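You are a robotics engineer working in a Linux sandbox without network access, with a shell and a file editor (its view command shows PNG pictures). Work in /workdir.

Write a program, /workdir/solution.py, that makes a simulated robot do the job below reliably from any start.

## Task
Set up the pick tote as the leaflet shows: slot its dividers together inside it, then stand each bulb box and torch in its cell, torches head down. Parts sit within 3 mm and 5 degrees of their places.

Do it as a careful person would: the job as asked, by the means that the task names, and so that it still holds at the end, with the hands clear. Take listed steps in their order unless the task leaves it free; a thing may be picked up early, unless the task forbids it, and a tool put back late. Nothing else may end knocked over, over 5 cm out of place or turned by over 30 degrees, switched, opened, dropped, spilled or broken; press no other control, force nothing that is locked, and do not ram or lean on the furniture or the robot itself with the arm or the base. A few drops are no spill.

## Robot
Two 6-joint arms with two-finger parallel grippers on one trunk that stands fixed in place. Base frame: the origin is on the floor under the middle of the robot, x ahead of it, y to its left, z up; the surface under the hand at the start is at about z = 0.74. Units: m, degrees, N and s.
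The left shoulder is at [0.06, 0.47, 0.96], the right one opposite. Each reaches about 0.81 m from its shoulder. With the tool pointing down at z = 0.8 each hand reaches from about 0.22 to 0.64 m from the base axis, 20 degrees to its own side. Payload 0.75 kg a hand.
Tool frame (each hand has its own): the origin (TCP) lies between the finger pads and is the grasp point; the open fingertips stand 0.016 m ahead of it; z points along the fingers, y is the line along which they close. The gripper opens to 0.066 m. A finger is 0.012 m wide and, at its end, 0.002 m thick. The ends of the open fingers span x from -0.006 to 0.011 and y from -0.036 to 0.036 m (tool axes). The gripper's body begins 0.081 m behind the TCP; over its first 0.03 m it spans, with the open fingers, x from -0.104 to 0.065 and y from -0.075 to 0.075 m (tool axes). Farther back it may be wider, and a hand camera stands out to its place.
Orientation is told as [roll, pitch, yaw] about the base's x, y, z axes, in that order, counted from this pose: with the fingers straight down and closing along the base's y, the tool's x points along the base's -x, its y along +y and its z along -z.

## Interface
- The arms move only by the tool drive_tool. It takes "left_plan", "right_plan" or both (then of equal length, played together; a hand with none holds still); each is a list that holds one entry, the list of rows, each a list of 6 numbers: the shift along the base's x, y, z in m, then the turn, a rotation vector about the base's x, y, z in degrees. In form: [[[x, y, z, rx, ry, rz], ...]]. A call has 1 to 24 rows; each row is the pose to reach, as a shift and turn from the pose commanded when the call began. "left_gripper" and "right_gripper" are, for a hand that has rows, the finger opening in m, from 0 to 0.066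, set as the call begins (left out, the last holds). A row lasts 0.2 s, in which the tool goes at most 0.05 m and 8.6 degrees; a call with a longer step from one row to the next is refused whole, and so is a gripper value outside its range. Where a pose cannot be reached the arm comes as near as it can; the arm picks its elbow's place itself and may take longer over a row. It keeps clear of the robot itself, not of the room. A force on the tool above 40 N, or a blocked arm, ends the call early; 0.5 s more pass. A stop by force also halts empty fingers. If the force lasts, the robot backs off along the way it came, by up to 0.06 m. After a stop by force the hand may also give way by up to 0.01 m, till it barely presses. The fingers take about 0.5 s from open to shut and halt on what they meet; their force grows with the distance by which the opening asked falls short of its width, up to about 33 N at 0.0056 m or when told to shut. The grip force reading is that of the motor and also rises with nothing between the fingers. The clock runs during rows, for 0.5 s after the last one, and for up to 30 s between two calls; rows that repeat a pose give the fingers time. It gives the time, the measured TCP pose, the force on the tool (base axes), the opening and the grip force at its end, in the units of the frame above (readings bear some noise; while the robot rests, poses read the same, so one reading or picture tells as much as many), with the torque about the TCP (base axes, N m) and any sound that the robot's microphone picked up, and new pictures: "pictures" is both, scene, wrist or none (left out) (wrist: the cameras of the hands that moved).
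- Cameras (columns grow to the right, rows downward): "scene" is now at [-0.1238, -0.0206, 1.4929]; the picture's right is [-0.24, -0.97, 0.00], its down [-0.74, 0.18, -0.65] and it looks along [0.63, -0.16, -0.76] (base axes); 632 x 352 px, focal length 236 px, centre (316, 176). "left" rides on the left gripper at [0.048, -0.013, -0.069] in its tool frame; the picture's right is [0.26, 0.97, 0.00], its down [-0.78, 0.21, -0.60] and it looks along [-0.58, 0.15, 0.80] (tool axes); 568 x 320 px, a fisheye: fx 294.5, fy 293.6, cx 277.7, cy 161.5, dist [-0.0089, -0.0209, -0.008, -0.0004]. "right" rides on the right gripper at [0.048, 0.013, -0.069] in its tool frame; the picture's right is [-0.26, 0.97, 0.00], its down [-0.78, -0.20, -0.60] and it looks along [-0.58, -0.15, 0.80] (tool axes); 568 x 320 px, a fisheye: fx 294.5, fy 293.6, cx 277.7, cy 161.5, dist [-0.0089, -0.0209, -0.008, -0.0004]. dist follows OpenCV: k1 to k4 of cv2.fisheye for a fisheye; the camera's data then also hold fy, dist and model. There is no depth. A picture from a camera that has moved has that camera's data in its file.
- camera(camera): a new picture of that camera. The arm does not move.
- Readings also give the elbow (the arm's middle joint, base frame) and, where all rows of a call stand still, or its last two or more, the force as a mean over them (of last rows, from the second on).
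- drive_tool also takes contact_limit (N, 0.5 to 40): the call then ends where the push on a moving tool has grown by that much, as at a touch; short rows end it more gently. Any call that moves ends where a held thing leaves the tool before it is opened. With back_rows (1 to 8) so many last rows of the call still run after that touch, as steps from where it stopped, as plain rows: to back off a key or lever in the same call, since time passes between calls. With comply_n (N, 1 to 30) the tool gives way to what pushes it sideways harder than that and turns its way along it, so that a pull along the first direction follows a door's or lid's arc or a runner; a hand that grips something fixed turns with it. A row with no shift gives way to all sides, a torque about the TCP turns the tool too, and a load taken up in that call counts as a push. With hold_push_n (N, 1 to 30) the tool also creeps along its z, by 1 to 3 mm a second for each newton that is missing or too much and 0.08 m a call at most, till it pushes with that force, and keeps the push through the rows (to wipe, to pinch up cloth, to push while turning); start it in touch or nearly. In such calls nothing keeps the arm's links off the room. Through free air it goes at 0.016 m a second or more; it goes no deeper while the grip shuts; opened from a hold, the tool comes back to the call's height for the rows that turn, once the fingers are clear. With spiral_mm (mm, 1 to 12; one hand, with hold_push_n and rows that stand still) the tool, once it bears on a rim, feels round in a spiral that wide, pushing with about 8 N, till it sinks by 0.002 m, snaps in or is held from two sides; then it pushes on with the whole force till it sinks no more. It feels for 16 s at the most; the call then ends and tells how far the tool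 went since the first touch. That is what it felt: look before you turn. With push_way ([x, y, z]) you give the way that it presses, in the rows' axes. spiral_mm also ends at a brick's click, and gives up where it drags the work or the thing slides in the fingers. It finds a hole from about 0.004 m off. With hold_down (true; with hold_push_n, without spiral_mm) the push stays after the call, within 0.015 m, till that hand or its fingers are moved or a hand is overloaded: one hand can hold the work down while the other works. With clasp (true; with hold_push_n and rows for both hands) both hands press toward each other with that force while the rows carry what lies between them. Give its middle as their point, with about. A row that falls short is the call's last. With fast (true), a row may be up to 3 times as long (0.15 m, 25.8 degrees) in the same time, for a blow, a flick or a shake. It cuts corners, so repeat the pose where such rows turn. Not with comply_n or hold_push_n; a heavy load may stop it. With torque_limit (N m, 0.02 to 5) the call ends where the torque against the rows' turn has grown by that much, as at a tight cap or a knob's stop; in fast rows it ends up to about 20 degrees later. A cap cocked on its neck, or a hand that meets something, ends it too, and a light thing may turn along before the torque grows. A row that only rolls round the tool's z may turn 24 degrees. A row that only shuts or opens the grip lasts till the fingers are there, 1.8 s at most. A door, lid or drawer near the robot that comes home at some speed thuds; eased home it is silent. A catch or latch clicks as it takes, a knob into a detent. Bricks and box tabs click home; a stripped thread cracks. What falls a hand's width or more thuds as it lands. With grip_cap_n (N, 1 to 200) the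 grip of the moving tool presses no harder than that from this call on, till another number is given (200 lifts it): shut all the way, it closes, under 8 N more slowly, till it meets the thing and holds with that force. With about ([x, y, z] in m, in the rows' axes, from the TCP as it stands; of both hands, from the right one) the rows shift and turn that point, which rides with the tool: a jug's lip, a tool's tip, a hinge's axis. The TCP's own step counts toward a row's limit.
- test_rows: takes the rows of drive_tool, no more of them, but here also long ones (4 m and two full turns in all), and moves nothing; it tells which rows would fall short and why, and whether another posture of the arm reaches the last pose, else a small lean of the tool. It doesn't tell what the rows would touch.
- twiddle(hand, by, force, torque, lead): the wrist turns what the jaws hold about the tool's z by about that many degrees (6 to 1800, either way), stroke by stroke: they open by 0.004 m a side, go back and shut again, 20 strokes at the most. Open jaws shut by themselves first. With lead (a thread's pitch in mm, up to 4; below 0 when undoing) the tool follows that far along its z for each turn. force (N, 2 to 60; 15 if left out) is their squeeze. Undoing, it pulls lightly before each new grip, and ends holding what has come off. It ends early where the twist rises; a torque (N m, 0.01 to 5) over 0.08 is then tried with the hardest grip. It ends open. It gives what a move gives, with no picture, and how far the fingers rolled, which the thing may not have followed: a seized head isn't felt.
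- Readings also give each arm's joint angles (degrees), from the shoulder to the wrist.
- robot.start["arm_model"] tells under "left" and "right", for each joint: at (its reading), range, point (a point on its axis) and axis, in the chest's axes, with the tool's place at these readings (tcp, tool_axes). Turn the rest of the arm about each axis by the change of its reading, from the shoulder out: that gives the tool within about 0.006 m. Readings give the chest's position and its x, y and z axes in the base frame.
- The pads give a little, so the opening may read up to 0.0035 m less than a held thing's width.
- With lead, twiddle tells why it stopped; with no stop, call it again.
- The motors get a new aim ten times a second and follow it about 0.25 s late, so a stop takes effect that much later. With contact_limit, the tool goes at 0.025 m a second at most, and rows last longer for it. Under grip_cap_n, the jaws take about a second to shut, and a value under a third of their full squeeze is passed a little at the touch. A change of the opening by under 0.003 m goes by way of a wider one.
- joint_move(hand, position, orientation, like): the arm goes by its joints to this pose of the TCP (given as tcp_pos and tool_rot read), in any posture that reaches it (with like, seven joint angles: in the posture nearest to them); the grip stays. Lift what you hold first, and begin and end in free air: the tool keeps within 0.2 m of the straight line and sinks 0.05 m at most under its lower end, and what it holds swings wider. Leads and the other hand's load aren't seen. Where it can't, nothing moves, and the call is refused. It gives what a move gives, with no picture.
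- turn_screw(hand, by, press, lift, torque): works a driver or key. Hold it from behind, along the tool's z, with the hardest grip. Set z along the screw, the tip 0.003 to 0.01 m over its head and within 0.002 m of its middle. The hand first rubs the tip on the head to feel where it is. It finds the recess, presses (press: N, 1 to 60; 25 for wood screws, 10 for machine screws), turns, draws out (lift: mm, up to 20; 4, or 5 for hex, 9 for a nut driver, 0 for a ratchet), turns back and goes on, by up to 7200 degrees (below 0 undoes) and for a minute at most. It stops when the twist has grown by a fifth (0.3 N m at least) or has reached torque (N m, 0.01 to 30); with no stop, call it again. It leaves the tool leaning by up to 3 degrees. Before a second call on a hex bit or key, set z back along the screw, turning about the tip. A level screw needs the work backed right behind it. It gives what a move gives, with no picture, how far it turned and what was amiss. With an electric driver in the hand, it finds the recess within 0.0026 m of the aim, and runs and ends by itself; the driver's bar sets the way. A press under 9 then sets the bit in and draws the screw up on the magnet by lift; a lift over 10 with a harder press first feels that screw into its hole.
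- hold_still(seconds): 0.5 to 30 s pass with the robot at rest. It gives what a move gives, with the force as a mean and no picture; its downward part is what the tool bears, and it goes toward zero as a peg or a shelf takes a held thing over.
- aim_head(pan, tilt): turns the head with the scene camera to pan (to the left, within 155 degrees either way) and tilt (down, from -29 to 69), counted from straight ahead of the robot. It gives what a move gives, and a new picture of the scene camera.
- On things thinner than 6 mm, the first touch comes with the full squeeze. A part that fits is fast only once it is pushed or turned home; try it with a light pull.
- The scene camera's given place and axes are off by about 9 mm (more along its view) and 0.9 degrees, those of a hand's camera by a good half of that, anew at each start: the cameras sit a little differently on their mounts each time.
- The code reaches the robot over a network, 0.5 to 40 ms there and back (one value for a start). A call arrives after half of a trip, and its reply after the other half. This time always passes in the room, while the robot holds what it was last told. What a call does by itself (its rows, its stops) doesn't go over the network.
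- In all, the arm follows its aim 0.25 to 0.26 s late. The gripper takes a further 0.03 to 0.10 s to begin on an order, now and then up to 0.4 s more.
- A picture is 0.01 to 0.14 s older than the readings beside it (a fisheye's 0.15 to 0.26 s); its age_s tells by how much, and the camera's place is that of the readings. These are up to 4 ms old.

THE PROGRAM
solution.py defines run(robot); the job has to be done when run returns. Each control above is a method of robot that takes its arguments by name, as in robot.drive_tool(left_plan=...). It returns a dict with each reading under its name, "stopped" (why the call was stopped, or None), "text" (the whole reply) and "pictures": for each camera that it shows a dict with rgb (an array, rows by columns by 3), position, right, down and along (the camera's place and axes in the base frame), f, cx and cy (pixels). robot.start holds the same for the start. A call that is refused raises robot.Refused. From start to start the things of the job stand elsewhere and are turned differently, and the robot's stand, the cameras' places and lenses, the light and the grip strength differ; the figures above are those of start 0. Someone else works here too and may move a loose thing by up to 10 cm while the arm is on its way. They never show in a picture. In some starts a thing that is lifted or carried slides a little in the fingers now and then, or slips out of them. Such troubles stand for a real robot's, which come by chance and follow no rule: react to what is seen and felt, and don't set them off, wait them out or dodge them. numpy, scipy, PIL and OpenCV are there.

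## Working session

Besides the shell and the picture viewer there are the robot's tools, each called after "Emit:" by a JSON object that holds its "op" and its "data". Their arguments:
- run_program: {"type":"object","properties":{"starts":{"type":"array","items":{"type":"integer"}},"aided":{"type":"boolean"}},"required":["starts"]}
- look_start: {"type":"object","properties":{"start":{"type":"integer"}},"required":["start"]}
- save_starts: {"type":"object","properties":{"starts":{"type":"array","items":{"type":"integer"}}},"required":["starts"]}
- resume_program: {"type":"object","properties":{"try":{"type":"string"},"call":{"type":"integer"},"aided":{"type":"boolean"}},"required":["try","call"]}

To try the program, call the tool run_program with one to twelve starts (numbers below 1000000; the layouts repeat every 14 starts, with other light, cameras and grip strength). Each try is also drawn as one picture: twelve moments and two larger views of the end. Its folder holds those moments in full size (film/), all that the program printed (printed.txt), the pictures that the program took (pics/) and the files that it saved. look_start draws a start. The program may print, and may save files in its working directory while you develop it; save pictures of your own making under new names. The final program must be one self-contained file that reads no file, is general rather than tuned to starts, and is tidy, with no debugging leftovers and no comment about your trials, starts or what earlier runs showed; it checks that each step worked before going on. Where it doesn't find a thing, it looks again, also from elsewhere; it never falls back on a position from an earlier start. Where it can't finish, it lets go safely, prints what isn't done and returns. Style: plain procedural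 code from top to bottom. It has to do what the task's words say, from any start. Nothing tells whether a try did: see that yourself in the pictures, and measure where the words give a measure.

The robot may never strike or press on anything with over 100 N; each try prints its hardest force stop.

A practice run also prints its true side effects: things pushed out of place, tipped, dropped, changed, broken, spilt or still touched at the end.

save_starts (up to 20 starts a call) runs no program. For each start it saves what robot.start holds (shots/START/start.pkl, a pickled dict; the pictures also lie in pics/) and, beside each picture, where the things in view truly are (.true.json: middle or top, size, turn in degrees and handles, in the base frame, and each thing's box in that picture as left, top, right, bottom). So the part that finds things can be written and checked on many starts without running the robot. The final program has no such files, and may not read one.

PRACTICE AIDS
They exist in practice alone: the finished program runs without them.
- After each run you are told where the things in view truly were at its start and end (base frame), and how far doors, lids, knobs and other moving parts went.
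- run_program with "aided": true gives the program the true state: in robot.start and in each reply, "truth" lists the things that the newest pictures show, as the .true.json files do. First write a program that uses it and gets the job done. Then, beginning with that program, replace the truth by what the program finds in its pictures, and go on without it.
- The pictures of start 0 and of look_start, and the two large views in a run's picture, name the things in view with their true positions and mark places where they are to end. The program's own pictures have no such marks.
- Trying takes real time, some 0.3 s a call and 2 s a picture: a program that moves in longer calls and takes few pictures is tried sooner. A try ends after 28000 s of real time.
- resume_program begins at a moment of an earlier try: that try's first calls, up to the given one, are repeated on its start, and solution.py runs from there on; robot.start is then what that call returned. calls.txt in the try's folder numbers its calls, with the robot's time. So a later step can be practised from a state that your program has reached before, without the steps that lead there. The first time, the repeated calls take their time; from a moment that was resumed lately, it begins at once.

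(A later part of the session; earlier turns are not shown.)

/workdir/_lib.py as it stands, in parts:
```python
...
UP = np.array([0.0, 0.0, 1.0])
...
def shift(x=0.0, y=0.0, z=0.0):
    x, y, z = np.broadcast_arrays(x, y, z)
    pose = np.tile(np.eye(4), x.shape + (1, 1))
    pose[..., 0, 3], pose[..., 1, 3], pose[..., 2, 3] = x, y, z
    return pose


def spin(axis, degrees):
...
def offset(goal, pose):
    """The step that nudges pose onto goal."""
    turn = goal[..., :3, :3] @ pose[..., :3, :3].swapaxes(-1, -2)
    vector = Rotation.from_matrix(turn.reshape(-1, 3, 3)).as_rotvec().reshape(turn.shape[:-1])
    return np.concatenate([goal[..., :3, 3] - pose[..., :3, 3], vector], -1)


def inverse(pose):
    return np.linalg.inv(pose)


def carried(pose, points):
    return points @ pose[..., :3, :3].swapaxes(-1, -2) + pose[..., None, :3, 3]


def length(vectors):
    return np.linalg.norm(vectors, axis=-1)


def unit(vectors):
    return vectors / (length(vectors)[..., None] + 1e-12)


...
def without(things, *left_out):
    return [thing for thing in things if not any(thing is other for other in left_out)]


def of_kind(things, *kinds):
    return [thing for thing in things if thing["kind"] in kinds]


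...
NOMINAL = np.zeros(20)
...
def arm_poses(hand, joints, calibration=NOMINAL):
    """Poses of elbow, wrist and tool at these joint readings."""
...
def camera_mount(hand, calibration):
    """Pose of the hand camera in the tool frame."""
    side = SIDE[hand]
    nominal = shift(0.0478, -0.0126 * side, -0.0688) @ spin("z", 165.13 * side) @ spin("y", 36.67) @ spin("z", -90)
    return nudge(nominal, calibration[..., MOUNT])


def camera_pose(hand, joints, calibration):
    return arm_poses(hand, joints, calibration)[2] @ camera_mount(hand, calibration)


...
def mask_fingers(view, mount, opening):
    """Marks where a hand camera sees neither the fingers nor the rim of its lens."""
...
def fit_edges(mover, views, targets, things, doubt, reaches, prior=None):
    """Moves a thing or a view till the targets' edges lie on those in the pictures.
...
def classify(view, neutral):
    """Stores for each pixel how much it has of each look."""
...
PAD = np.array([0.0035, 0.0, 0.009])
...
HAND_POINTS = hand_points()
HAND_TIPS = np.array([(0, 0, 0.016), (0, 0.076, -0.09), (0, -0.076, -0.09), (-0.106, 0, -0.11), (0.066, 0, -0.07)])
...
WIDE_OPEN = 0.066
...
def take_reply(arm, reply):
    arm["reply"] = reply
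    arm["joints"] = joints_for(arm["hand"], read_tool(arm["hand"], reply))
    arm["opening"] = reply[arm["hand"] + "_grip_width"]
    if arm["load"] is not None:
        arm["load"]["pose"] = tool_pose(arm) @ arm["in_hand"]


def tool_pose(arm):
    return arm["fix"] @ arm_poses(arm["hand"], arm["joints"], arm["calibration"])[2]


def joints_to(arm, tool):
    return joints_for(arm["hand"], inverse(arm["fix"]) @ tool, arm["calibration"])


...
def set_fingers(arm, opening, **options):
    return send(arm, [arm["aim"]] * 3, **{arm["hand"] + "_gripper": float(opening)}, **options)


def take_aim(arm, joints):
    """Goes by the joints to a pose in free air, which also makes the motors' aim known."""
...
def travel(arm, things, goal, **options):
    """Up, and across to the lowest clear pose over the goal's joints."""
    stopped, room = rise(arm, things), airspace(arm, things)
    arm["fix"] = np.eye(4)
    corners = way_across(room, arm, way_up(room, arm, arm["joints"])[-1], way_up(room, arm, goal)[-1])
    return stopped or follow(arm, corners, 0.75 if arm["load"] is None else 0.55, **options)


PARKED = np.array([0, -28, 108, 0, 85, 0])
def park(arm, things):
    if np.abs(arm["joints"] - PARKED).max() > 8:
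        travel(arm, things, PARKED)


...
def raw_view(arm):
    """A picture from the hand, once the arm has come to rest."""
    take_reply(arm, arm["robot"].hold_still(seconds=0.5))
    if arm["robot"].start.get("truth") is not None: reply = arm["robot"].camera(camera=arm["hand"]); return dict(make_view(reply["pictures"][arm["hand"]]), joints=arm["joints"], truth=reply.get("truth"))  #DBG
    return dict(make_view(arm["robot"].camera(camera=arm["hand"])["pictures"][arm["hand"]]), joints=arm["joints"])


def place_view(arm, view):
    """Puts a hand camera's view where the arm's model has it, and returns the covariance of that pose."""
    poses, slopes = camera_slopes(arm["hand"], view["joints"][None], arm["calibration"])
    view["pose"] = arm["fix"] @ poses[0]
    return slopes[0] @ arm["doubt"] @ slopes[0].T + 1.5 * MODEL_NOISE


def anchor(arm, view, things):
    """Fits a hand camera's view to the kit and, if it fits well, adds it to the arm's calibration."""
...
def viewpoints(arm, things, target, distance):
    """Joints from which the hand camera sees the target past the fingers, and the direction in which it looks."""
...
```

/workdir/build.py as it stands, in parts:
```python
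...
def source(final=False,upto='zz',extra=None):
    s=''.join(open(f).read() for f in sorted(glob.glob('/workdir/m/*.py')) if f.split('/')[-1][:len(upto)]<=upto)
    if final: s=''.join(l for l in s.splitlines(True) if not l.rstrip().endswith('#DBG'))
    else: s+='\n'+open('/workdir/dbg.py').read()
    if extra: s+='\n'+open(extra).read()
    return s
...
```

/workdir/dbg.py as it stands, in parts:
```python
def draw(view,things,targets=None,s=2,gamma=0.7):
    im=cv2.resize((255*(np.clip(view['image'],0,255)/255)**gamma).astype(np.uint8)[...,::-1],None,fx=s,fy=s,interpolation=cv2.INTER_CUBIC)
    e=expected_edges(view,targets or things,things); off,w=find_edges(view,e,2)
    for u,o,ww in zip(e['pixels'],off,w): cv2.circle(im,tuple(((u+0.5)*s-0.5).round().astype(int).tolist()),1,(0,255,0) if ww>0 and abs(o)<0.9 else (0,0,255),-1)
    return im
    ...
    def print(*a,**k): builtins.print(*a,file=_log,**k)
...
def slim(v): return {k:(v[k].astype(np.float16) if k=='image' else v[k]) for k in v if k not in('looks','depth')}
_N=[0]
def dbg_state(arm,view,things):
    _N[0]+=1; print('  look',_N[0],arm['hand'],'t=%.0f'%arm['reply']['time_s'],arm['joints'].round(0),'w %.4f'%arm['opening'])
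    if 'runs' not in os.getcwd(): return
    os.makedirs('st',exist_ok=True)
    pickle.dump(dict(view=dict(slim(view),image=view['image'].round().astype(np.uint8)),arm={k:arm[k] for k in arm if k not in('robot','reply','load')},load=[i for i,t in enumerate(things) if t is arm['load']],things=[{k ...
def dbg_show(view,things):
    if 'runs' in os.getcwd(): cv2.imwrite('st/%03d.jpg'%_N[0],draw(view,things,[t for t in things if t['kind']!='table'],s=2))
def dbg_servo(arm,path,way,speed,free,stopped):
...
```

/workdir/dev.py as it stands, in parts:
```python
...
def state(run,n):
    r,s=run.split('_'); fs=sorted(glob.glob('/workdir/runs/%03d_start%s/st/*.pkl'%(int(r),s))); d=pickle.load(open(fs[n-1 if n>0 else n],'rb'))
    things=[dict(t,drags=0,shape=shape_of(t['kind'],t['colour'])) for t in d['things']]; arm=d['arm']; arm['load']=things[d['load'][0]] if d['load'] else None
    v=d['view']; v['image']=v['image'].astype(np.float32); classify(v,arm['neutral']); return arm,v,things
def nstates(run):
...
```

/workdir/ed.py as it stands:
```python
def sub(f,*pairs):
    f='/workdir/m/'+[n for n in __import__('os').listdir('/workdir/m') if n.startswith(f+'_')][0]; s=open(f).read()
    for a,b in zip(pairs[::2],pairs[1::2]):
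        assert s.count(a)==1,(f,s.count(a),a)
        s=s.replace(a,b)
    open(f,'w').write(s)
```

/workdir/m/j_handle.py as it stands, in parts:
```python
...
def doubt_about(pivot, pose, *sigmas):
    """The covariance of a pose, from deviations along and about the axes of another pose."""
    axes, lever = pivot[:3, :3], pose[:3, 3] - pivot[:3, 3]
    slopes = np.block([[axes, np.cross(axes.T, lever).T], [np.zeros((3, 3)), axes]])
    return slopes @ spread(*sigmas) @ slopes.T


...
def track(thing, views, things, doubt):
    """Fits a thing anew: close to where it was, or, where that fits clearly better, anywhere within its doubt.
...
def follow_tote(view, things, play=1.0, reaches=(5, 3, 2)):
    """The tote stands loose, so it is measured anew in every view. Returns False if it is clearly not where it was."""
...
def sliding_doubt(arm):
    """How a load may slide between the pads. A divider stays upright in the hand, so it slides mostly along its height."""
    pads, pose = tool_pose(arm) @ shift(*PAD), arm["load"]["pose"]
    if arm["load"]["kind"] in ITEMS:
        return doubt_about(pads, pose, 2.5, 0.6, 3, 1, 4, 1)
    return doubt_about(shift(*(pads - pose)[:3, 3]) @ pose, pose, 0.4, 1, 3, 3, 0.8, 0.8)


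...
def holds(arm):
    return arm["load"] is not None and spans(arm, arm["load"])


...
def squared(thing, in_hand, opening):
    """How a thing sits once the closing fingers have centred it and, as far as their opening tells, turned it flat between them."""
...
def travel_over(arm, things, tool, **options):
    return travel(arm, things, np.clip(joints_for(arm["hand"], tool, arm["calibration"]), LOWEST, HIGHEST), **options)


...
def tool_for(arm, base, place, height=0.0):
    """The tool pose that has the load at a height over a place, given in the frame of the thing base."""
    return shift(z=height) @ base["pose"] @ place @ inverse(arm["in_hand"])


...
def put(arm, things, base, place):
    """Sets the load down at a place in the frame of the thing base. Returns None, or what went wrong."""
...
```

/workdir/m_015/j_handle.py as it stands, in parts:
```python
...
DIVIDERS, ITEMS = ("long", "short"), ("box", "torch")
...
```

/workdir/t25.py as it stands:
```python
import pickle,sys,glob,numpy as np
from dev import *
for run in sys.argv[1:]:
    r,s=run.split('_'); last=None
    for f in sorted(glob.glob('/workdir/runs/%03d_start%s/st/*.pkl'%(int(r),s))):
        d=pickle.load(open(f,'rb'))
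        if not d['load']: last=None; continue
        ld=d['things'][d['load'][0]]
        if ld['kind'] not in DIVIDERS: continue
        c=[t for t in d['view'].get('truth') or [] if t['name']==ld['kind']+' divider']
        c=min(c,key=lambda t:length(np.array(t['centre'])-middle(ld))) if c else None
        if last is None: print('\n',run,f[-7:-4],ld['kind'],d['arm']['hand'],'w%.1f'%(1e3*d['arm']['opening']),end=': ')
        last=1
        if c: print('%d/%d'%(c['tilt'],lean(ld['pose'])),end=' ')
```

```bash
cd /workdir; cat ed.py; cat build.py; cat > e3.py <<'E'
from ed import sub
sub('f','''fix=np.eye(4), aim=None, aim_known=False, margin=40, load=None, in_hand=None,''','''fix=np.eye(4), aim=None, aim_known=False, margin=40, load=None, in_hand=None, other=None, watched=False,''')
sub('j','''def sliding_doubt(arm):
    """How a load may slide between the pads. A divider stays upright in the hand, so it slides mostly along its height."""
    pads, pose = tool_pose(arm) @ shift(*PAD), arm["load"]["pose"]
    if arm["load"]["kind"] in ITEMS:
        return doubt_about(pads, pose, 2.5, 0.6, 3, 1, 4, 1)
    return doubt_about(shift(*(pads - pose)[:3, 3]) @ pose, pose, 0.4, 1, 3, 3, 0.8, 0.8)


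def look(arm, things):
    """Takes a picture from the hand, and from it corrects where the hand, its load and the tote are."""
    view = raw_view(arm)
    mask_fingers(view, camera_mount(arm["hand"], arm["calibration"]), arm["opening"])
    classify(view, arm["neutral"])
    place_view(arm, view)
    dbg_state(arm, view, things)  #DBG
    if holds(arm):
        track(arm["load"], [view], things, sliding_doubt(arm))
        arm["in_hand"] = inverse(tool_pose(arm)) @ arm["load"]["pose"]
    anchor(arm, view, things)
    view["shows_tote"] = follow_tote(view, things)
    arm["fix"] = view["pose"] @ inverse(camera_pose(arm["hand"], arm["joints"], arm["calibration"]))
    take_reply(arm, arm["reply"])
    dbg_show(view, things)  #DBG
    return view
''','''def track_divider(arm, view, sides, things):
    """A held divider stays flat between the fingers, but may slide and swing in its plane, which only side views show."""
    thing, fits = arm["load"], []
    flat = tool_pose(arm) @ squared(thing, arm["in_hand"], 0)
    pads = shift(*(tool_pose(arm) @ shift(*PAD) - flat)[:3, 3]) @ flat
    for swing in sorted(range(-42, 43, 6), key=abs) if sides else ():
        thing["pose"] = pads @ spin("x", swing) @ inverse(pads) @ flat
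        agree, expected, _ = fit_edges(thing, sides, [thing], things, doubt_about(pads, thing["pose"], 0.1, 2, 4, 5, 0.1, 0.1), (9, 5, 3, 2))
        print("      side", swing, "%d/%d" % (agree, expected), (offset(thing["pose"], flat) * U).round(1))  #DBG
        fits.append((agree / (expected + 10) - 0.001 * abs(swing), thing["pose"]))
        if fits[-1][0] > 0.7:
            break
    thing["pose"] = max(fits + [(0.3, flat)], key=lambda fit: fit[0])[1]
    agree, expected, _ =\\
    fit_edges(thing, [view] + sides, [thing], things, doubt_about(pads, thing["pose"], 0.4, 0.3, 0.5, 0.3, 0.8, 0.8), (7, 4, 2, 2))
    print("      both %d/%d" % (agree, expected), (offset(thing["pose"], flat) * U).round(1))  #DBG


def look(arm, things):
    """Takes a picture from the hand, and from it corrects where the hand, its load and the tote are."""
    load, tote = arm["load"], of_kind(things, "tote")[0]
    sides = [look(arm["other"], without(things, load))] if arm["watched"] else []
    view, before = raw_view(arm), tote["pose"]
    mask_fingers(view, camera_mount(arm["hand"], arm["calibration"]), arm["opening"])
    classify(view, arm["neutral"])
    anchor(arm, view, things)
    view["shows_tote"] = follow_tote(view, things)
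    arm["fix"] = view["pose"] @ inverse(camera_pose(arm["hand"], arm["joints"], arm["calibration"]))
    take_reply(arm, arm["reply"])
    sides = [dict(side, pose=tote["pose"] @ inverse(before) @ side["pose"]) for side in sides]
    dbg_state(arm, view, things, sides)  #DBG
    if holds(arm):
        if load["kind"] in DIVIDERS:
            track_divider(arm, view, sides, things)
        else:
            track(load, [view], things, doubt_about(tool_pose(arm) @ shift(*PAD), load["pose"], 2.5, 0.6, 3, 1, 4, 1))
        arm["in_hand"] = inverse(tool_pose(arm)) @ load["pose"]
    dbg_show(view, things, sides)  #DBG
    return view
''','''def can_put(arm, base, place):''','''def limb_points(arm, joints):
    """Points along the forearm and at the corners of the hand."""
    elbow, wrist, tool = arm_poses(arm["hand"], joints, arm["calibration"])
    return np.concatenate([np.linspace(elbow[..., :3, 3], wrist[..., :3, 3], 8, axis=-2), carried(tool, HAND_POINTS[::4]), carried(tool, HAND_TIPS)], -2)


def watch(arm, things, base, place):
    """Brings the other hand's camera to where it sees the face of the held divider over a place, if there is such a spot."""
    other, goal, best = arm["other"], base["pose"] @ place, (-0.3, None)
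    taken = limb_points(arm, joints_to(arm, np.stack([tool_for(arm, base, place, height) for height in (0, 0.07, 0.14)]))).reshape(-1, 3)
    target = goal[:3, 3] + 0.075 * UP
    for distance in (0.27, 0.32, 0.37):
        joints, ways = viewpoints(other, things, target, distance)
        merits = np.abs(ways @ goal[:3, 0]) - 2 * distance - 0.0005 * np.abs(joints[:, 5]) - (ways[:, 2] < -0.75)
        for k in np.argsort(-merits)[:40]:
            on_the_way = limb_points(other, np.linspace(other["joints"], joints[k], 6)).reshape(-1, 1, 3)
            if merits[k] > best[0] and length(on_the_way - taken).min() > 0.1:
                best = merits[k], joints[k]
    print("   watch", best)  #DBG
    if best[1] is not None:
        arm["watched"] = not travel(other, things, best[1], **{other["hand"] + "_gripper": WIDE_OPEN})


def can_put(arm, base, place):''',
'''    travel_over(arm, things, tool_for(arm, base, place))
    if not look(arm, things)["shows_tote"]''','''    travel_over(arm, things, tool_for(arm, base, place))
    if thing["kind"] in DIVIDERS:
        watch(arm, things, base, place)
    if not look(arm, things)["shows_tote"]''',
'''    arm["load"] = None
    set_fingers(arm, opening)''','''    arm.update(load=None, watched=False)
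    set_fingers(arm, opening)''')
sub('k','''        trouble = put(arm, things, base, inverse(base["pose"]) @ target[0])
''','''        trouble = put(arm, things, base, inverse(base["pose"]) @ target[0])
        arm["watched"] = False
        park(arm["other"], things)
''','''    for arm in arms:
        take_aim(arm, PARKED.astype(float))''','''    for arm, other in zip(arms, arms[::-1]):
        arm["other"] = other
        take_aim(arm, PARKED.astype(float))''')
E
python3 e3.py; sed -i 's/    agree, expected, _ =\\$/    agree, expected, _ = \\/' m/j_handle.py; python3 - <<'E'
s=open('/workdir/dbg.py').read()
s=s.replace("def dbg_state(arm,view,things):","def small(v): return dict(slim(v),image=v['image'].round().astype(np.uint8))\ndef dbg_state(arm,view,things,sides=()):")
s=s.replace("view=dict(slim(view),image=view['image'].round().astype(np.uint8)),","view=small(view),sides=[small(v) for v in sides],").replace("('robot','reply','load')","('robot','reply','load','other')")
s=s.replace("def dbg_show(view,things):\n","def dbg_show(view,things,sides=()):\n    if sides and 'runs' in os.getcwd(): cv2.imwrite('st/%03d.jpg'%(_N[0]-1),draw(sides[0],things,[t for t in things if t['kind']!='table'],s=2))\n")
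open('/workdir/dbg.py','w').write(s)
s=open('/workdir/dev.py').read()
s=s.replace("classify(v,arm['neutral']); return arm,v,things","classify(v,arm['neutral']); v['sides']=[dict(x,image=x['image'].astype(np.float32)) for x in d.get('sides',[])]; return arm,v,things")
open('/workdir/dev.py','w').write(s)
E
cat x2.py | head -20; grep -n "truth" m/*.py | cut -c1-80
```

```text
def sub(f,*pairs):
    f='/workdir/m/'+[n for n in __import__('os').listdir('/workdir/m') if n.startswith(f+'_')][0]; s=open(f).read()
    for a,b in zip(pairs[::2],pairs[1::2]):
        assert s.count(a)==1,(f,s.count(a),a)
        s=s.replace(a,b)
    open(f,'w').write(s)
import sys,glob,re
def source(final=False,upto='zz',extra=None):
    s=''.join(open(f).read() for f in sorted(glob.glob('/workdir/m/*.py')) if f.split('/')[-1][:len(upto)]<=upto)
    if final: s=''.join(l for l in s.splitlines(True) if not l.rstrip().endswith('#DBG'))
    else: s+='\n'+open('/workdir/dbg.py').read()
    if extra: s+='\n'+open(extra).read()
    return s
if __name__=='__main__':
    a=sys.argv[1:]
    open('/workdir/solution.py','w').write(source(final='final' in a,extra=next((x for x in a if x.endswith('.py')),None)))
def run(robot):
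    arms=[make_arm(robot,h) for h in HANDS]
    for arm in arms: take_aim(arm,PARKED.astype(float))
    things,view=find_kit(robot.aim_head(pan=0,tilt=48)['pictures']['scene'])
    things+=find_surroundings(view,things); views=[view]
    for arm in arms:
        views+=calibrate_arm(arm,things); park(arm,things)
    find_items(make_items(),views,things)
    for kind in ('long','short','box','torch'):
        for _ in range(7):
            w=[t for t in of_kind(things,kind) if not t['placed']]
            if not w: break
            plan=next_move(arms,things,w)
            if plan is None: print('STUCK'); break
            arm,thing=plan['arm'],plan['thing']
            print('PLAN',thing['kind'],thing['colour'],thing['pose'][:3,3],arm['hand'],'cost %.1f tilt %d'%(plan['cost'],180-lean(thing['pose']@plan['grip'])))
            for other in without(arms,arm): park(other,things)
            r=pick(plan,things); print('PICK',r)
            if r: return
            goal,final=plan_put(arm,things,plan)
m/g_survey.py:101:    if arm["robot"].start.get("truth") is not None: reply = ar
```

```bash
cd /workdir; python3 - <<'E'
from ed import sub
sub('j','''    if any(item["astray"] for item in things):''','''    if any(item["astray"] for item in of_kind(things, *ITEMS)):''')
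E
echo "ORDER=DIVIDERS; MOST_MOVES=8" > x4.py; python3 build.py x4.py; cat > t26.py <<'E'
from dev import *
class R: pass
for run,n in [('16_18',4),('16_18',12),('16_18',20),('16_18',28),('16_18',64),('16_23',4),('16_23',20),('16_20',4),('16_20',12),('16_24',4),('16_21',12),('16_21',21)]:
    arm,v,T=state(run,n); h='left' if arm['hand']=='right' else 'right'
    other=dict(arm,hand=h,load=None,joints=PARKED.astype(float),calibration=NOMINAL); arm['other']=other
    got=[]; L.travel=lambda a,t,j,**k: got.append(j); L.print=lambda *a,**k:None
    base=T[1]; place=inverse(base['pose'])@shift(z=0.753-arm['load']['pose'][2,3])@arm['load']['pose']
    t=time.time(); watch(arm,T,base,place)
    if got:
        c=camera_pose(h,got[0],NOMINAL); d=arm['load']['pose'][:3,3]*[1,1,0]+[0,0,.828]-c[:3,3]
        print(run,n,arm['hand'],arm['load']['kind'],arm['load']['pose'][:2,3],got[0].round(),'dist %.2f'%length(d),unit(d),'%.1fs'%(time.time()-t))
    else: print(run,n,arm['hand'],arm['load']['kind'],arm['load']['pose'][:2,3],'none')
E
OMP_NUM_THREADS=1 python3 t26.py
```

```text
16_18 4 right long [ 0.47 -0.02] [-70.  17. 103.  50.  41. -51.] dist 0.27 [ 0.79 -0.41 -0.45] 0.2s
16_18 12 left short [ 0.34 -0.03] [ 74.  -8. 136. -57.  25.  49.] dist 0.27 [ 0.6   0.66 -0.45] 0.2s
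16_18 20 left short [ 0.47 -0.03] [ 19.  43.  56.  41.  90. -72.] dist 0.27 [-0.16  0.84 -0.52] 0.1s
16_18 28 left short [0.47 0.03] [ 25.  50.  43.  42.  90. -64.] dist 0.27 [-0.16  0.84 -0.52] 0.1s
16_18 64 right short [ 0.47 -0.08] [-30.  20.  93. -45.  47. 108.] dist 0.32 [ 0.04 -0.89 -0.45] 0.3s
16_23 4 right long [ 0.41 -0.13] [-80.  20.  91.  41.  43. -96.] dist 0.32 [ 0.8  -0.31 -0.52] 0.2s
16_23 20 right short [ 0.41 -0.13] [-36.  50.  44. -42.  83.  56.] dist 0.27 [-0.16 -0.84 -0.52] 0.1s
16_20 4 right long [ 0.47 -0.2 ] [-79.  41.  58.  40.  62. -40.] dist 0.32 [ 0.79 -0.41 -0.45] 0.2s
16_20 12 right short [ 0.47 -0.19] [-41.  33.  72. -36.  47.  90.] dist 0.32 [ 0.04 -0.89 -0.45] 0.2s
16_24 4 left long [0.45 0.03] [ 77.  16.  92. -35.  57.  72.] dist 0.32 [ 0.81  0.19 -0.56] 0.2s
16_21 12 left short [ 0.31 -0.14] [  25.   41.   55.   25.  108. -132.] dist 0.27 [-0.74  0.37 -0.56] 0.2s
16_21 21 right short [ 0.44 -0.14] [-36.  45.  55. -42.  66. 109.] dist 0.27 [-0.27 -0.85 -0.45] 0.2s
```

Emit:
{"op": "run_program", "data": {"starts": [18,23,22,32,4,9], "aided": true}}

```text
start 18: the program ran to its end; ended at 535 s after 340 calls; force stops 0; side effects: none; picture: runs/017_start18/film.png
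truly, at the start (base frame, m): long divider middle [0.343, -0.03, 0.774], turned -90.0 degrees; short divider middle [0.383, 0.175, 0.774], turned -90.0 degrees; short divider middle [0.458, 0.175, 0.774], turned -90.0 degrees; short divider middle [0.533, 0.175, 0.774], turned -90.0 degrees; candle bulb box middle [0.538, -0.381, 0.796], turned -173.0 degrees; candle bulb box middle [0.396, 0.291, 0.796], turned -23.0 degrees; oven bulb box middle [0.635, 0.069, 0.761], turned 136.0 degrees; fridge bulb box middle [0.556, -0.311, 0.796], turned 76.0 degrees; red pocket torch middle [0.634, -0.156, 0.796], turned 178.0 degrees; green pocket torch middle [0.58, -0.035, 0.805], turned 75.0 degrees; green pocket torch middle [0.434, -0.49, 0.796], turned -85.0 degrees; red pocket torch middle [0.469, -0.355, 0.805], turned 16.0 degrees; pick tote middle [0.465, -0.03, 0.777], turned -90.0 degrees; tote kit board middle [0.443, -0.03, 0.751], turned -90.0 degrees
truly, at the end (base frame, m): long divider middle [0.469, -0.031, 0.778], turned -90.0 degrees; short divider middle [0.469, 0.026, 0.778], turned -180.0 degrees; short divider middle [0.469, -0.088, 0.778], turned 180.0 degrees; short divider middle [0.469, -0.032, 0.778], turned 0.0 degrees; candle bulb box middle [0.538, -0.381, 0.796], turned -173.0 degrees; candle bulb box middle [0.396, 0.291, 0.796], turned -23.0 degrees; oven bulb box middle [0.635, 0.069, 0.761], turned 136.0 degrees; fridge bulb box middle [0.556, -0.311, 0.796], turned 76.0 degrees; red pocket torch middle [0.634, -0.156, 0.796], turned 178.0 degrees; green pocket torch middle [0.58, -0.035, 0.805], turned 75.0 degrees; green pocket torch middle [0.434, -0.49, 0.796], turned -85.0 degrees; red pocket torch middle [0.469, -0.355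, 0.805], turned 16.0 degrees; shipping label middle [0.543, 0.515, 0.815], turned -90.0 degrees; label feeder middle [0.569, 0.515, 0.777], turned -90.0 degrees

start 23: the program ran to its end; ended at 507 s after 298 calls; force stops 0; side effects: none; picture: runs/017_start23/film.png
truly, at the start (base frame, m): long divider middle [0.293, -0.13, 0.774], turned -90.0 degrees; short divider middle [0.333, 0.075, 0.774], turned -90.0 degrees; short divider middle [0.408, 0.075, 0.774], turned -90.0 degrees; short divider middle [0.483, 0.075, 0.774], turned -90.0 degrees; candle bulb box middle [0.6, -0.556, 0.761], turned 145.0 degrees; candle bulb box middle [0.29, 0.142, 0.796], turned -74.0 degrees; oven bulb box middle [0.384, 0.187, 0.796], turned 178.0 degrees; fridge bulb box middle [0.626, -0.444, 0.761], turned -15.0 degrees; red pocket torch middle [0.401, -0.357, 0.805], turned 91.0 degrees; green pocket torch middle [0.566, -0.193, 0.796], turned 39.0 degrees; green pocket torch middle [0.277, -0.474, 0.805], turned -130.0 degrees; red pocket torch middle [0.576, -0.352, 0.796], turned -66.0 degrees; pick tote middle [0.415, -0.13, 0.777], turned -90.0 degrees; tote kit board middle [0.393, -0.13, 0.751], turned -90.0 degrees; tote leaflet middle [0.739, -0.196, 0.873], turned -96.0 degrees
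truly, at the end (base frame, m): long divider middle [0.418, -0.131, 0.778], turned -90.0 degrees; short divider middle [0.418, -0.073, 0.778], turned 180.0 degrees; short divider middle [0.417, -0.131, 0.778], turned 180.0 degrees; short divider middle [0.418, -0.187, 0.778], turned 0.0 degrees; candle bulb box middle [0.6, -0.556, 0.761], turned 145.0 degrees; candle bulb box middle [0.29, 0.142, 0.796], turned -74.0 degrees; oven bulb box middle [0.384, 0.187, 0.796], turned 178.0 degrees; fridge bulb box middle [0.626, -0.444, 0.761], turned -15.0 degrees; red pocket torch middle [0.401, -0.357, 0.805], turned 91.0 degrees; green pocket torch middle [0.566, -0.193, 0.796], turned 39.0 degrees; green pocket torch middle [0.277, -0.474, 0.805], turned -130.0 degrees; red pocket torch middle [0.576, -0.352, 0.796], turned -66.0 degrees; shipping label middle [0.493, 0.415, 0.815], turned -90.0 degrees; label feeder middle [0.519, 0.415, 0.777], turned -90.0 degrees

start 22: the program ran to its end; ended at 624 s after 386 calls; force stops 0; side effects: none; picture: runs/017_start22/film.png
truly, at the start (base frame, m): long divider middle [0.343, -0.03, 0.774], turned -90.0 degrees; short divider middle [0.383, 0.175, 0.774], turned -90.0 degrees; short divider middle [0.458, 0.175, 0.774], turned -90.0 degrees; short divider middle [0.533, 0.175, 0.774], turned -90.0 degrees; candle bulb box middle [0.337, -0.36, 0.796], turned -5.0 degrees; candle bulb box middle [0.618, 0.333, 0.792], turned 32.0 degrees; oven bulb box middle [0.522, 0.339, 0.796], turned -167.0 degrees; fridge bulb box middle [0.432, -0.197, 0.796], turned 17.0 degrees; red pocket torch middle [0.579, -0.11, 0.805], turned -56.0 degrees; green pocket torch middle [0.617, -0.206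, 0.796], turned -36.0 degrees; green pocket torch middle [0.528, -0.215, 0.805], turned 14.0 degrees; red pocket torch middle [0.689, -0.395, 0.757], turned 96.0 degrees; pick tote middle [0.465, -0.03, 0.777], turned -90.0 degrees; folded teal t-shirt middle [0.47, -0.902, 0.771], turned -89.0 degrees; tote kit board middle [0.443, -0.03, 0.751], turned -90.0 degrees; folded teal t-shirt middle [0.473, -0.898, 0.75], turned -91.0 degrees
truly, at the end (base frame, m): long divider middle [0.47, -0.03, 0.778], turned -90.0 degrees; short divider middle [0.47, -0.038, 0.802], turned 0.0 degrees; short divider middle [0.469, 0.027, 0.778], turned 0.0 degrees; short divider middle [0.47, -0.087, 0.778], turned -180.0 degrees; candle bulb box middle [0.337, -0.36, 0.796], turned -5.0 degrees; candle bulb box middle [0.618, 0.333, 0.792], turned 32.0 degrees; oven bulb box middle [0.522, 0.339, 0.796], turned -167.0 degrees; fridge bulb box middle [0.432, -0.197, 0.796], turned 17.0 degrees; red pocket torch middle [0.579, -0.11, 0.805], turned -56.0 degrees; green pocket torch middle [0.617, -0.206, 0.796], turned -36.0 degrees; green pocket torch middle [0.528, -0.215, 0.805], turned 14.0 degrees; red pocket torch middle [0.689, -0.395, 0.757], turned 96.0 degrees; shipping label middle [0.543, 0.515, 0.815], turned -90.0 degrees; label feeder middle [0.569, 0.515, 0.777], turned -90.0 degrees

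start 32: the program ran to its end; ended at 515 s after 312 calls; force stops 0; side effects: none; picture: runs/017_start32/film.png
truly, at the start (base frame, m): long divider middle [0.343, -0.03, 0.774], turned -90.0 degrees; short divider middle [0.383, 0.175, 0.774], turned -90.0 degrees; short divider middle [0.458, 0.175, 0.774], turned -90.0 degrees; short divider middle [0.533, 0.175, 0.774], turned -90.0 degrees; candle bulb box middle [0.538, -0.381, 0.796], turned -173.0 degrees; candle bulb box middle [0.396, 0.291, 0.796], turned -23.0 degrees; oven bulb box middle [0.635, 0.069, 0.761], turned 136.0 degrees; fridge bulb box middle [0.556, -0.311, 0.796], turned 76.0 degrees; red pocket torch middle [0.634, -0.156, 0.796], turned 178.0 degrees; green pocket torch middle [0.58, -0.035, 0.805], turned 75.0 degrees; green pocket torch middle [0.434, -0.49, 0.796], turned -85.0 degrees; red pocket torch middle [0.469, -0.355, 0.805], turned 16.0 degrees; pick tote middle [0.465, -0.03, 0.777], turned -90.0 degrees; tote kit board middle [0.443, -0.03, 0.751], turned -90.0 degrees
truly, at the end (base frame, m): long divider middle [0.469, -0.03, 0.778], turned -90.0 degrees; short divider middle [0.468, 0.026, 0.778], turned -180.0 degrees; short divider middle [0.468, -0.088, 0.778], turned -180.0 degrees; short divider middle [0.469, -0.031, 0.778], turned 0.0 degrees; candle bulb box middle [0.538, -0.381, 0.796], turned -173.0 degrees; candle bulb box middle [0.396, 0.291, 0.796], turned -23.0 degrees; oven bulb box middle [0.635, 0.069, 0.761], turned 136.0 degrees; fridge bulb box middle [0.556, -0.311, 0.796], turned 76.0 degrees; red pocket torch middle [0.634, -0.156, 0.796], turned 178.0 degrees; green pocket torch middle [0.58, -0.035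, 0.805], turned 75.0 degrees; green pocket torch middle [0.434, -0.49, 0.796], turned -85.0 degrees; red pocket torch middle [0.469, -0.355, 0.805], turned 16.0 degrees; shipping label middle [0.543, 0.515, 0.815], turned -90.0 degrees; label feeder middle [0.569, 0.515, 0.777], turned -90.0 degrees

start 4: the program ran to its end; ended at 467 s after 275 calls; force stops 0; side effects: none; picture: runs/017_start4/film.png
truly, at the start (base frame, m): long divider middle [0.343, -0.03, 0.774], turned -90.0 degrees; short divider middle [0.383, 0.175, 0.774], turned -90.0 degrees; short divider middle [0.458, 0.175, 0.774], turned -90.0 degrees; short divider middle [0.533, 0.175, 0.774], turned -90.0 degrees; candle bulb box middle [0.538, -0.381, 0.796], turned -173.0 degrees; candle bulb box middle [0.396, 0.291, 0.796], turned -23.0 degrees; oven bulb box middle [0.635, 0.069, 0.761], turned 136.0 degrees; fridge bulb box middle [0.556, -0.311, 0.796], turned 76.0 degrees; red pocket torch middle [0.634, -0.156, 0.796], turned 178.0 degrees; green pocket torch middle [0.58, -0.035, 0.805], turned 75.0 degrees; green pocket torch middle [0.434, -0.49, 0.796], turned -85.0 degrees; red pocket torch middle [0.469, -0.355, 0.805], turned 16.0 degrees; pick tote middle [0.465, -0.03, 0.777], turned -90.0 degrees; tote kit board middle [0.443, -0.03, 0.751], turned -90.0 degrees; shipping label middle [0.543, 0.515, 0.815], turned -90.0 degrees; label feeder middle [0.569, 0.515, 0.777], turned -90.0 degrees
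truly, at the end (base frame, m): long divider middle [0.467, -0.03, 0.778], turned -90.0 degrees; short divider middle [0.468, 0.027, 0.778], turned -180.0 degrees; short divider middle [0.468, -0.087, 0.778], turned -180.0 degrees; short divider middle [0.468, -0.03, 0.778], turned 0.0 degrees; candle bulb box middle [0.538, -0.381, 0.796], turned -173.0 degrees; candle bulb box middle [0.396, 0.291, 0.796], turned -23.0 degrees; oven bulb box middle [0.635, 0.069, 0.761], turned 136.0 degrees; fridge bulb box middle [0.556, -0.311, 0.796], turned 76.0 degrees; red pocket torch middle [0.634, -0.156, 0.796], turned 178.0 degrees; green pocket torch middle [0.58, -0.035, 0.805], turned 75.0 degrees; green pocket torch middle [0.434, -0.49, 0.796], turned -85.0 degrees; red pocket torch middle [0.469, -0.355, 0.805], turned 16.0 degrees; shipping label middle [0.543, 0.515, 0.815], turned -90.0 degrees; label feeder middle [0.569, 0.515, 0.777], turned -90.0 degrees

start 9: the program ran to its end; ended at 456 s after 257 calls; force stops 0; side effects: none; picture: runs/017_start9/film.png
truly, at the start (base frame, m): long divider middle [0.293, -0.13, 0.774], turned -90.0 degrees; short divider middle [0.333, 0.075, 0.774], turned -90.0 degrees; short divider middle [0.408, 0.075, 0.774], turned -90.0 degrees; short divider middle [0.483, 0.075, 0.774], turned -90.0 degrees; candle bulb box middle [0.6, -0.556, 0.761], turned 145.0 degrees; candle bulb box middle [0.29, 0.142, 0.796], turned -74.0 degrees; oven bulb box middle [0.384, 0.187, 0.796], turned 178.0 degrees; fridge bulb box middle [0.626, -0.444, 0.761], turned -15.0 degrees; red pocket torch middle [0.401, -0.357, 0.805], turned 91.0 degrees; green pocket torch middle [0.566, -0.193,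 0.796], turned 39.0 degrees; green pocket torch middle [0.277, -0.474, 0.805], turned -130.0 degrees; red pocket torch middle [0.576, -0.352, 0.796], turned -66.0 degrees; pick tote middle [0.415, -0.13, 0.777], turned -90.0 degrees; tote kit board middle [0.393, -0.13, 0.751], turned -90.0 degrees; shipping label middle [0.493, 0.415, 0.815], turned -90.0 degrees; label feeder middle [0.519, 0.415, 0.777], turned -90.0 degrees
truly, at the end (base frame, m): long divider middle [0.418, -0.131, 0.778], turned -90.0 degrees; short divider middle [0.417, -0.073, 0.778], turned 180.0 degrees; short divider middle [0.418, -0.131, 0.778], turned 180.0 degrees; short divider middle [0.418, -0.188, 0.778], turned 180.0 degrees; candle bulb box middle [0.6, -0.556, 0.761], turned 145.0 degrees; candle bulb box middle [0.29, 0.142, 0.796], turned -74.0 degrees; oven bulb box middle [0.384, 0.187, 0.796], turned 178.0 degrees; fridge bulb box middle [0.626, -0.444, 0.761], turned -15.0 degrees; red pocket torch middle [0.401, -0.357, 0.805], turned 91.0 degrees; green pocket torch middle [0.566, -0.193, 0.796], turned 39.0 degrees; green pocket torch middle [0.277, -0.474, 0.805], turned -130.0 degrees; red pocket torch middle [0.576, -0.352, 0.796], turned -66.0 degrees; shipping label middle [0.493, 0.415, 0.815], turned -90.0 degrees; label feeder middle [0.519, 0.415, 0.777], turned -90.0 degrees
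```

```bash
cd /workdir; OMP_NUM_THREADS=1 python3 t25.py 17_18 17_22 17_23 17_32 17_4 17_9; echo; grep -E "PLAN|lowered|steer|DONE|STOP|put:|down|side|both|look|watch" runs/017_start22/dbg.txt | cut -c1-110 | awk '/PLAN/{n++} n>=3' | head -90
```

```text
 17_18 003 long right w1.8: 1/0 
 17_18 005 long right w1.8: 0/0 
 17_18 007 long right w1.8: 0/0 
 17_18 009 long right w1.8: 0/0 
 17_18 011 long right w1.8: 0/0 
 17_18 015 short left w1.8: 1/0 
 17_18 017 short left w1.8: 0/0 
 17_18 019 short left w1.8: 1/0 
 17_18 021 short left w1.8: 1/0 
 17_18 023 short left w1.8: 1/0 
 17_18 027 short left w1.8: 1/0 
 17_18 029 short left w1.8: 1/0 
 17_18 031 short left w1.8: 0/0 
 17_18 033 short left w1.8: 1/0 
 17_18 035 short left w1.8: 2/0 
 17_18 037 short left w1.8: 1/0 
 17_18 039 short left w1.8: 1/0 
 17_18 041 short left w1.8: 1/0 
 17_18 043 short left w1.8: 1/0 
 17_18 045 short left w1.8: 1/0 
 17_18 047 short left w1.8: 1/0 
 17_18 049 short left w1.8: 0/0 
 17_18 053 short left w1.8: 0/0 
 17_18 055 short left w1.8: 0/0 
 17_18 057 short left w1.8: 0/0 
 17_18 059 short left w1.8: 1/1 
 17_18 061 short left w1.8: 1/0 
 17_18 063 short left w1.8: 0/0 
 17_18 065 short left w1.8: 1/0 
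 17_18 069 short right w1.8: 1/0 
 17_18 071 short right w1.8: 0/0 
 17_18 073 short right w1.8: 0/0 
 17_18 075 short right w1.8: 0/0 
 17_18 077 short right w1.8: 0/0 
 17_22 003 long right w1.9: 0/0 
 17_22 005 long right w1.9: 0/0 
 17_22 007 long right w1.9: 0/0 
 17_22 009 long right w1.9: 0/0 
 17_22 011 long right w1.9: 0/0 
 17_22 015 short left w1.9: 1/0 
 17_22 017 short left w1.9: 1/0 
 17_22 019 short left w1.9: 0/0 
 17_22 021 short left w1.9: 1/0 
 17_22 023 short left w1.9: 1/0 
 17_22 025 short left w1.9: 1/0 
 17_22 027 short left w1.9: 1/0 
 17_22 031 short left w1.9: 1/0 
 17_22 033 short left w1.9: 0/0 
 17_22 035 short left w1.9: 0/0 
 17_22 037 short left w1.9: 1/0 
 17_22 039 short left w1.9: 0/0 
 17_22 041 short left w1.9: 1/0 
 17_22 043 short left w1.9: 0/0 
 17_22 045 short left w1.9: 1/0 
 17_22 047 short left w1.9: 1/1 
 17_22 049 short left w1.9: 1/0 
 17_22 051 short left w1.9: 1/1 
 17_22 054 short left w1.9: 0/0 
 17_22 056 short left w1.9: 0/0 
 17_22 058 short left w1.9: 1/0 
 17_22 060 short left w1.9: 16/0 
 17_22 062 short left w1.9: 1/0 
 17_22 064 short left w1.9: 20/0 
 17_22 066 short left w1.9: 1/0 
 17_22 068 short left w1.9: 1/0 
 17_22 074 short right w1.9: 1/0 
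 17_22 076 short right w1.9: 0/0 
 17_22 078 short right w1.9: 0/0 
 17_22 080 short right w1.9: 1/0 
 17_22 082 short right w1.9: 0/0 
 17_23 003 long right w2.0: 1/0 
 17_23 005 long right w2.0: 0/0 
 17_23 007 long right w2.0: 0/0 
 17_23 009 long right w2.0: 0/0 
 17_23 011 long right w2.0: 0/0 
 17_23 013 long right w2.0: 0/0 
 17_23 017 short left w2.0: 1/1 
 17_23 019 short left w2.0: 0/0 
 17_23 021 short left w2.0: 0/0 
 17_23 023 short left w2.0: 1/0 
 17_23 025 short left w2.0: 0/0 
 17_23 027 short left w2.0: 1/0 
 17_23 031 short right w2.0: 1/0 
 17_23 033 short right w2.0: 0/0 
 17_23 035 short right w2.0: 0/0 
 17_23 037 short right w2.0: 0/0 
 17_23 039 short right w2.0: 0/0 
 17_23 041 short right w2.0: 0/0 
 17_23 045 short right w2.0: 0/0 
 17_23 047 short right w2.0: 0/0 
 17_23 049 short right w2.0: 0/0 
 17_23 051 short right w2.0: 0/0 
 17_23 053 short right w2.0: 0/0 
 17_23 057 short right w2.0: 0/0 
 17_23 059 short right w2.0: 0/0 
 17_23 061 short right w2.0: 0/0 
 17_23 063 short right w2.0: 0/0 
 17_23 065 short right w2.0: 0/0 
 17_32 003 long right w2.0: 1/0 
 17_32 005 long right w2.0: 0/0 
 17_32 007 long right w2.0: 0/0 
 17_32 009 long right w2.0: 0/0 
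 17_32 011 long right w2.0: 0/0 
 17_32 015 short left w2.0: 1/1 
 17_32 017 short left w2.0: 0/0 
 17_32 019 short left w2.0: 0/0 
 17_32 021 short left w2.0: 1/0 
 17_32 023 short left w2.0: 1/0 
 17_32 027 short left w2.0: 0/0 
 17_32 029 short left w2.0: 0/0 
 17_32 031 short left w2.0: 0/0 
 17_32 033 short left w2.0: 0/0 
 17_32 035 short left w2.0: 0/1 
 17_32 037 short left w2.0: 0/0 
 17_32 039 short left w2.0: 0/0 
 17_32 041 short left w2.0: 1/0 
 17_32 043 short left w2.0: 0/0 
 17_32 045 short left w2.0: 1/0 
 17_32 047 short left w2.0: 1/0 
 17_32 051 short left w2.0: 0/0 
 17_32 053 short left w2.0: 0/0 
 17_32 055 short left w2.0: 0/0 
 17_32 057 short left w2.0: 0/0 
 17_32 059 short left w2.0: 0/0 
 17_32 063 short right w2.0: 1/0 
 17_32 065 short right w2.0: 0/0 
 17_32 067 short right w2.0: 0/0 
 17_32 069 short right w2.0: 0/0 
 17_32 071 short right w2.0: 0/0 
 17_4 003 long right w1.9: 1/0 
 17_4 005 long right w1.9: 2/0 
 17_4 007 long right w1.9: 0/0 
 17_4 009 long right w1.9: 0/0 
 17_4 011 long right w1.9: 1/0 
 17_4 015 short left w1.9: 0/0 
 17_4 017 short left w1.9: 4/0 
 17_4 019 short left w1.9: 0/0 
 17_4 021 short left w1.9: 0/0 
 17_4 023 short left w1.9: 1/0 
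 17_4 027 short left w1.9: 1/0 
 17_4 029 short left w1.9: 0/0 
 17_4 031 short left w1.9: 0/0 
 17_4 033 short left w1.9: 0/0 
 17_4 035 short left w1.9: 1/0 
 17_4 039 short left w1.9: 13/0 
 17_4 041 short left w1.9: 12/0 
 17_4 043 short left w1.9: 1/0 
 17_4 045 short left w1.9: 1/0 
 17_4 047 short left w1.9: 1/0 
 17_4 051 short right w1.9: 1/0 
 17_4 053 short right w1.9: 0/0 
 17_4 055 short right w1.9: 0/0 
 17_4 057 short right w1.9: 0/0 
 17_4 059 short right w1.9: 0/0 
 17_4 061 short right w1.9: 0/0 
 17_9 003 long right w2.0: 0/0 
 17_9 005 long right w2.0: 0/0 
 17_9 007 long right w2.0: 0/0 
 17_9 009 long right w2.0: 0/0 
 17_9 011 long right w2.0: 1/0 
 17_9 015 short right w2.0: 14/13 
 17_9 017 short right w2.0: 1/0 
 17_9 019 short right w2.0: 0/0 
 17_9 021 short right w2.0: 0/0 
 17_9 023 short right w2.0: 0/0 
 17_9 027 short right w2.0: 0/0 
 17_9 029 short right w2.0: 0/0 
 17_9 031 short right w2.0: 0/0 
 17_9 033 short right w2.0: 0/0 
 17_9 035 short right w2.0: 1/0 
 17_9 039 short right w2.0: 1/0 
 17_9 041 short right w2.0: 0/0 
 17_9 043 short right w2.0: 0/0 
 17_9 045 short right w2.0: 30/0 
 17_9 047 short right w2.0: 3/0 
 17_9 049 short right w2.0: 3/0 
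 17_9 051 short right w2.0: 0/0 
 17_9 053 short right w2.0: 0/0 
PLAN short divider [0.39 0.17 0.75] lean 0 left cost 1.0 tilt 32 slant -0.00 None
  look 29 left t=274 [-21.   7. 117. -39.  50. -88.] w 0.0659
  look 30 left t=278 [-22.  16. 121. -47.  41. -76.] w 0.0233
  look 31 left t=292 [-27.   6. 110. -36.  53. -97.] w 0.0019
      both 89/89 [-0.   0.   0.   0.  -0.1  0.1]
   watch (np.float64(0.2613123000954061), array([ 18.36,  43.07,  56.34,  43.9 ,  88.94, -73.31]))
  look 32 right t=312 [ 18.  42.  53.  44.  92. -71.] w 0.0659
  look 33 left t=313 [-62.  51.  33.  29.  80. 117.] w 0.0019
      side 0 63/96 [ 0.3  0.   1.3 -0.   0.4 -0. ]
      side -6 63/96 [ 0.4  0.   1.3 -0.   0.3 -0. ]
      side 6 59/94 [-0.2  0.   1.4 -0.   0.6 -0. ]
      side -12 18/92 [  6.8   0.1   5.2   0.1 -10.    0.1]
      side 12 17/63 [-6.4 -0.1 -3.5 -0.1 10.2 -0.1]
      side -18 28/172 [ 11.7   0.1   9.5   0.1 -18.2   0.1]
      side 18 10/53 [-11.1  -0.1  -4.6  -0.1  16.1  -0.1]
      side -24 19/133 [ 15.    0.2  12.3   0.1 -24.4   0.2]
      side 24 4/40 [-19.7  -0.1  -4.8  -0.1  24.8  -0.2]
      side -30 29/134 [ 18.1   0.2  16.3   0.2 -29.7   0.2]
      side 30 8/36 [-23.9  -0.2  -3.6  -0.2  30.   -0.2]
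      side -36 16/139 [ 19.2   0.2  18.8   0.2 -33.2   0.2]
      side 36 7/30 [-28.2  -0.2  -4.8  -0.2  35.5  -0.3]
      side -42 11/144 [ 22.2   0.3  25.5   0.2 -42.4   0.3]
      side 42 9/47 [-32.5  -0.2  -3.6  -0.2  41.6  -0.3]
      both 186/221 [ 0.3  0.1  1.3 -0.   0.4  0.1]
  look 34 right t=323 [ 18.  42.  53.  44.  92. -71.] w 0.0659
  look 35 left t=324 [-62.  54.  49.  32.  64. 107.] w 0.0019
      side 0 79/164 [-1.3  0.  -1.8  0.   0.1  0. ]
      side -6 75/167 [-1.1 -0.  -1.2 -0.  -0.5  0. ]
      side 6 76/164 [-1.3  0.  -1.8  0.   0.3  0. ]
      side -12 26/143 [  5.9  -0.    4.5  -0.  -10.1   0. ]
      side 12 81/163 [-1.4 -0.  -1.4 -0.   0.8  0. ]
      side -18 16/149 [  9.6  -0.    6.3  -0.  -14.5   0. ]
      side 18 13/172 [-12.9   0.   -4.7   0.   17.4  -0. ]
      side -24 8/105 [ 14.8  -0.   12.9  -0.  -24.7   0. ]
      side 24 14/150 [-18.8   0.   -5.5   0.   24.8  -0. ]
      side -30 3/80 [ 17.   -0.   16.1  -0.  -29.7   0. ]
      side 30 15/146 [-21.8   0.   -7.1   0.   28.5  -0. ]
      side -36 3/81 [ 19.3  -0.   21.7  -0.  -37.1   0. ]
      side 36 13/147 [-28.3   0.   -5.2   0.   36.6  -0. ]
      side -42 5/85 [ 20.5  -0.   23.1  -0.1 -41.    0. ]
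      side 42 16/143 [-32.9   0.   -4.5   0.1  41.6  -0. ]
      both 208/295 [-1.3 -0.  -1.5  0.1  0.7 -0. ]
    steer [-1.3 -0.8 -0.1  0.1  0.5 -0.2] 1.7
  look 36 right t=327 [ 18.  42.  53.  44.  92. -71.] w 0.0659
  look 37 left t=329 [-62.  54.  50.  33.  63. 107.] w 0.0019
      side 0 85/170 [-0.1  0.  -0.3  0.  -0.6 -0. ]
      side -6 95/168 [ 0.2  0.   0.1  0.  -1.4 -0. ]
      side 6 86/170 [-0.1  0.  -0.3  0.  -0.6 -0. ]
      side -12 26/140 [  8.8  -0.    4.5   0.  -13.   -0. ]
      side 12 80/167 [-0.2  0.  -0.2 -0.  -0.4  0. ]
      side -18 25/144 [ 11.9  -0.    6.2   0.  -18.   -0. ]
      side 18 21/173 [-12.2   0.   -3.3  -0.   16.1   0. ]
      side -24 10/106 [ 16.1  -0.   14.2   0.  -25.6  -0. ]
      side 24 19/152 [-18.5  -0.   -3.8  -0.   24.1   0. ]
      side -30 6/79 [ 17.2  -0.   16.3   0.  -29.4  -0. ]
      side 30 21/148 [-23.   -0.   -5.3  -0.   28.9   0. ]
      side -36 4/83 [ 19.9  -0.   20.1   0.  -35.7  -0.1]
      side 36 17/144 [-28.9  -0.   -4.6  -0.   36.7   0.1]
      side -42 6/87 [ 22.   -0.   25.2   0.  -41.5  -0.1]
      side 42 22/146 [-34.3  -0.   -3.8  -0.   42.9   0.1]
      both 226/306 [ 0.2  0.   0.2  0.1 -1.4  0.1]
    steer [ 0.7  0.5 -1.   0.2 -1.5 -0. ] 1.2
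  look 38 right t=332 [ 18.  42.  53.  44.  92. -71.] w 0.0659
  look 39 left t=334 [-61.  55.  49.  32.  63. 108.] w 0.0019
      side 0 65/169 [ 0.   0.   0.3  0.   0.3 -0. ]
      side -6 66/171 [ 0.2  0.   0.3  0.   0.1 -0. ]
      side 6 82/169 [-0.4  0.  -0.1  0.   1.  -0. ]
      side -12 27/153 [  7.2  -0.    3.3  -0.1 -10.8   0.1]
      side 12 82/167 [-0.5  0.  -0.   0.   1.2 -0. ]
      side -18 26/146 [ 12.8  -0.    8.   -0.1 -19.1   0.1]
      side 18 13/167 [-12.4   0.1  -3.3   0.1  16.3  -0.1]
      side -24 25/147 [ 14.8  -0.    9.   -0.2 -22.8   0.2]
      side 24 17/150 [-18.8   0.1  -4.    0.2  24.4  -0.2]
      side -30 5/103 [ 17.3  -0.   14.6  -0.2 -29.1   0.2]
      side 30 19/146 [-24.    0.1  -4.4   0.2  30.8  -0.2]
      side -36 4/84 [ 20.4   0.   22.   -0.3 -36.9   0.3]
      side 36 17/149 [-27.7   0.2  -4.6   0.3  35.5  -0.3]
      side -42 8/84 [ 22.7   0.   24.8  -0.3 -42.2   0.3]
      side 42 19/145 [-34.    0.2  -3.8   0.3  43.   -0.3]
      both 222/300 [-0.4  0.6 -0.   0.9  1.   0.2]
    lowered 0.04 [-0.5 -2.4  9.1  0.5  0.3 -0.4] [-4.7, 5.2, 5.6]
  look 40 right t=338 [ 18.  42.  53.  44.  92. -71.] w 0.0659
  look 41 left t=339 [-61.  53.  50.  32.  63. 107.] w 0.0019
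      side 0 82/170 [-0.  -0.  -0.8  0.  -0.5  0. ]
      side -6 98/170 [ 0.4 -0.  -0.3  0.  -1.3  0. ]
      side 6 80/169 [-0.1 -0.  -0.8  0.  -0.4  0. ]
      side -12 34/145 [  8.4   0.1   4.9   0.  -12.1   0.2]
      side 12 92/166 [-0.1 -0.  -0.8  0.  -0.4  0. ]
      side -18 20/145 [  9.9   0.1   6.4   0.  -14.7   0.2]
      side 18 17/178 [-12.5  -0.1  -3.9  -0.1  16.4  -0.2]
```

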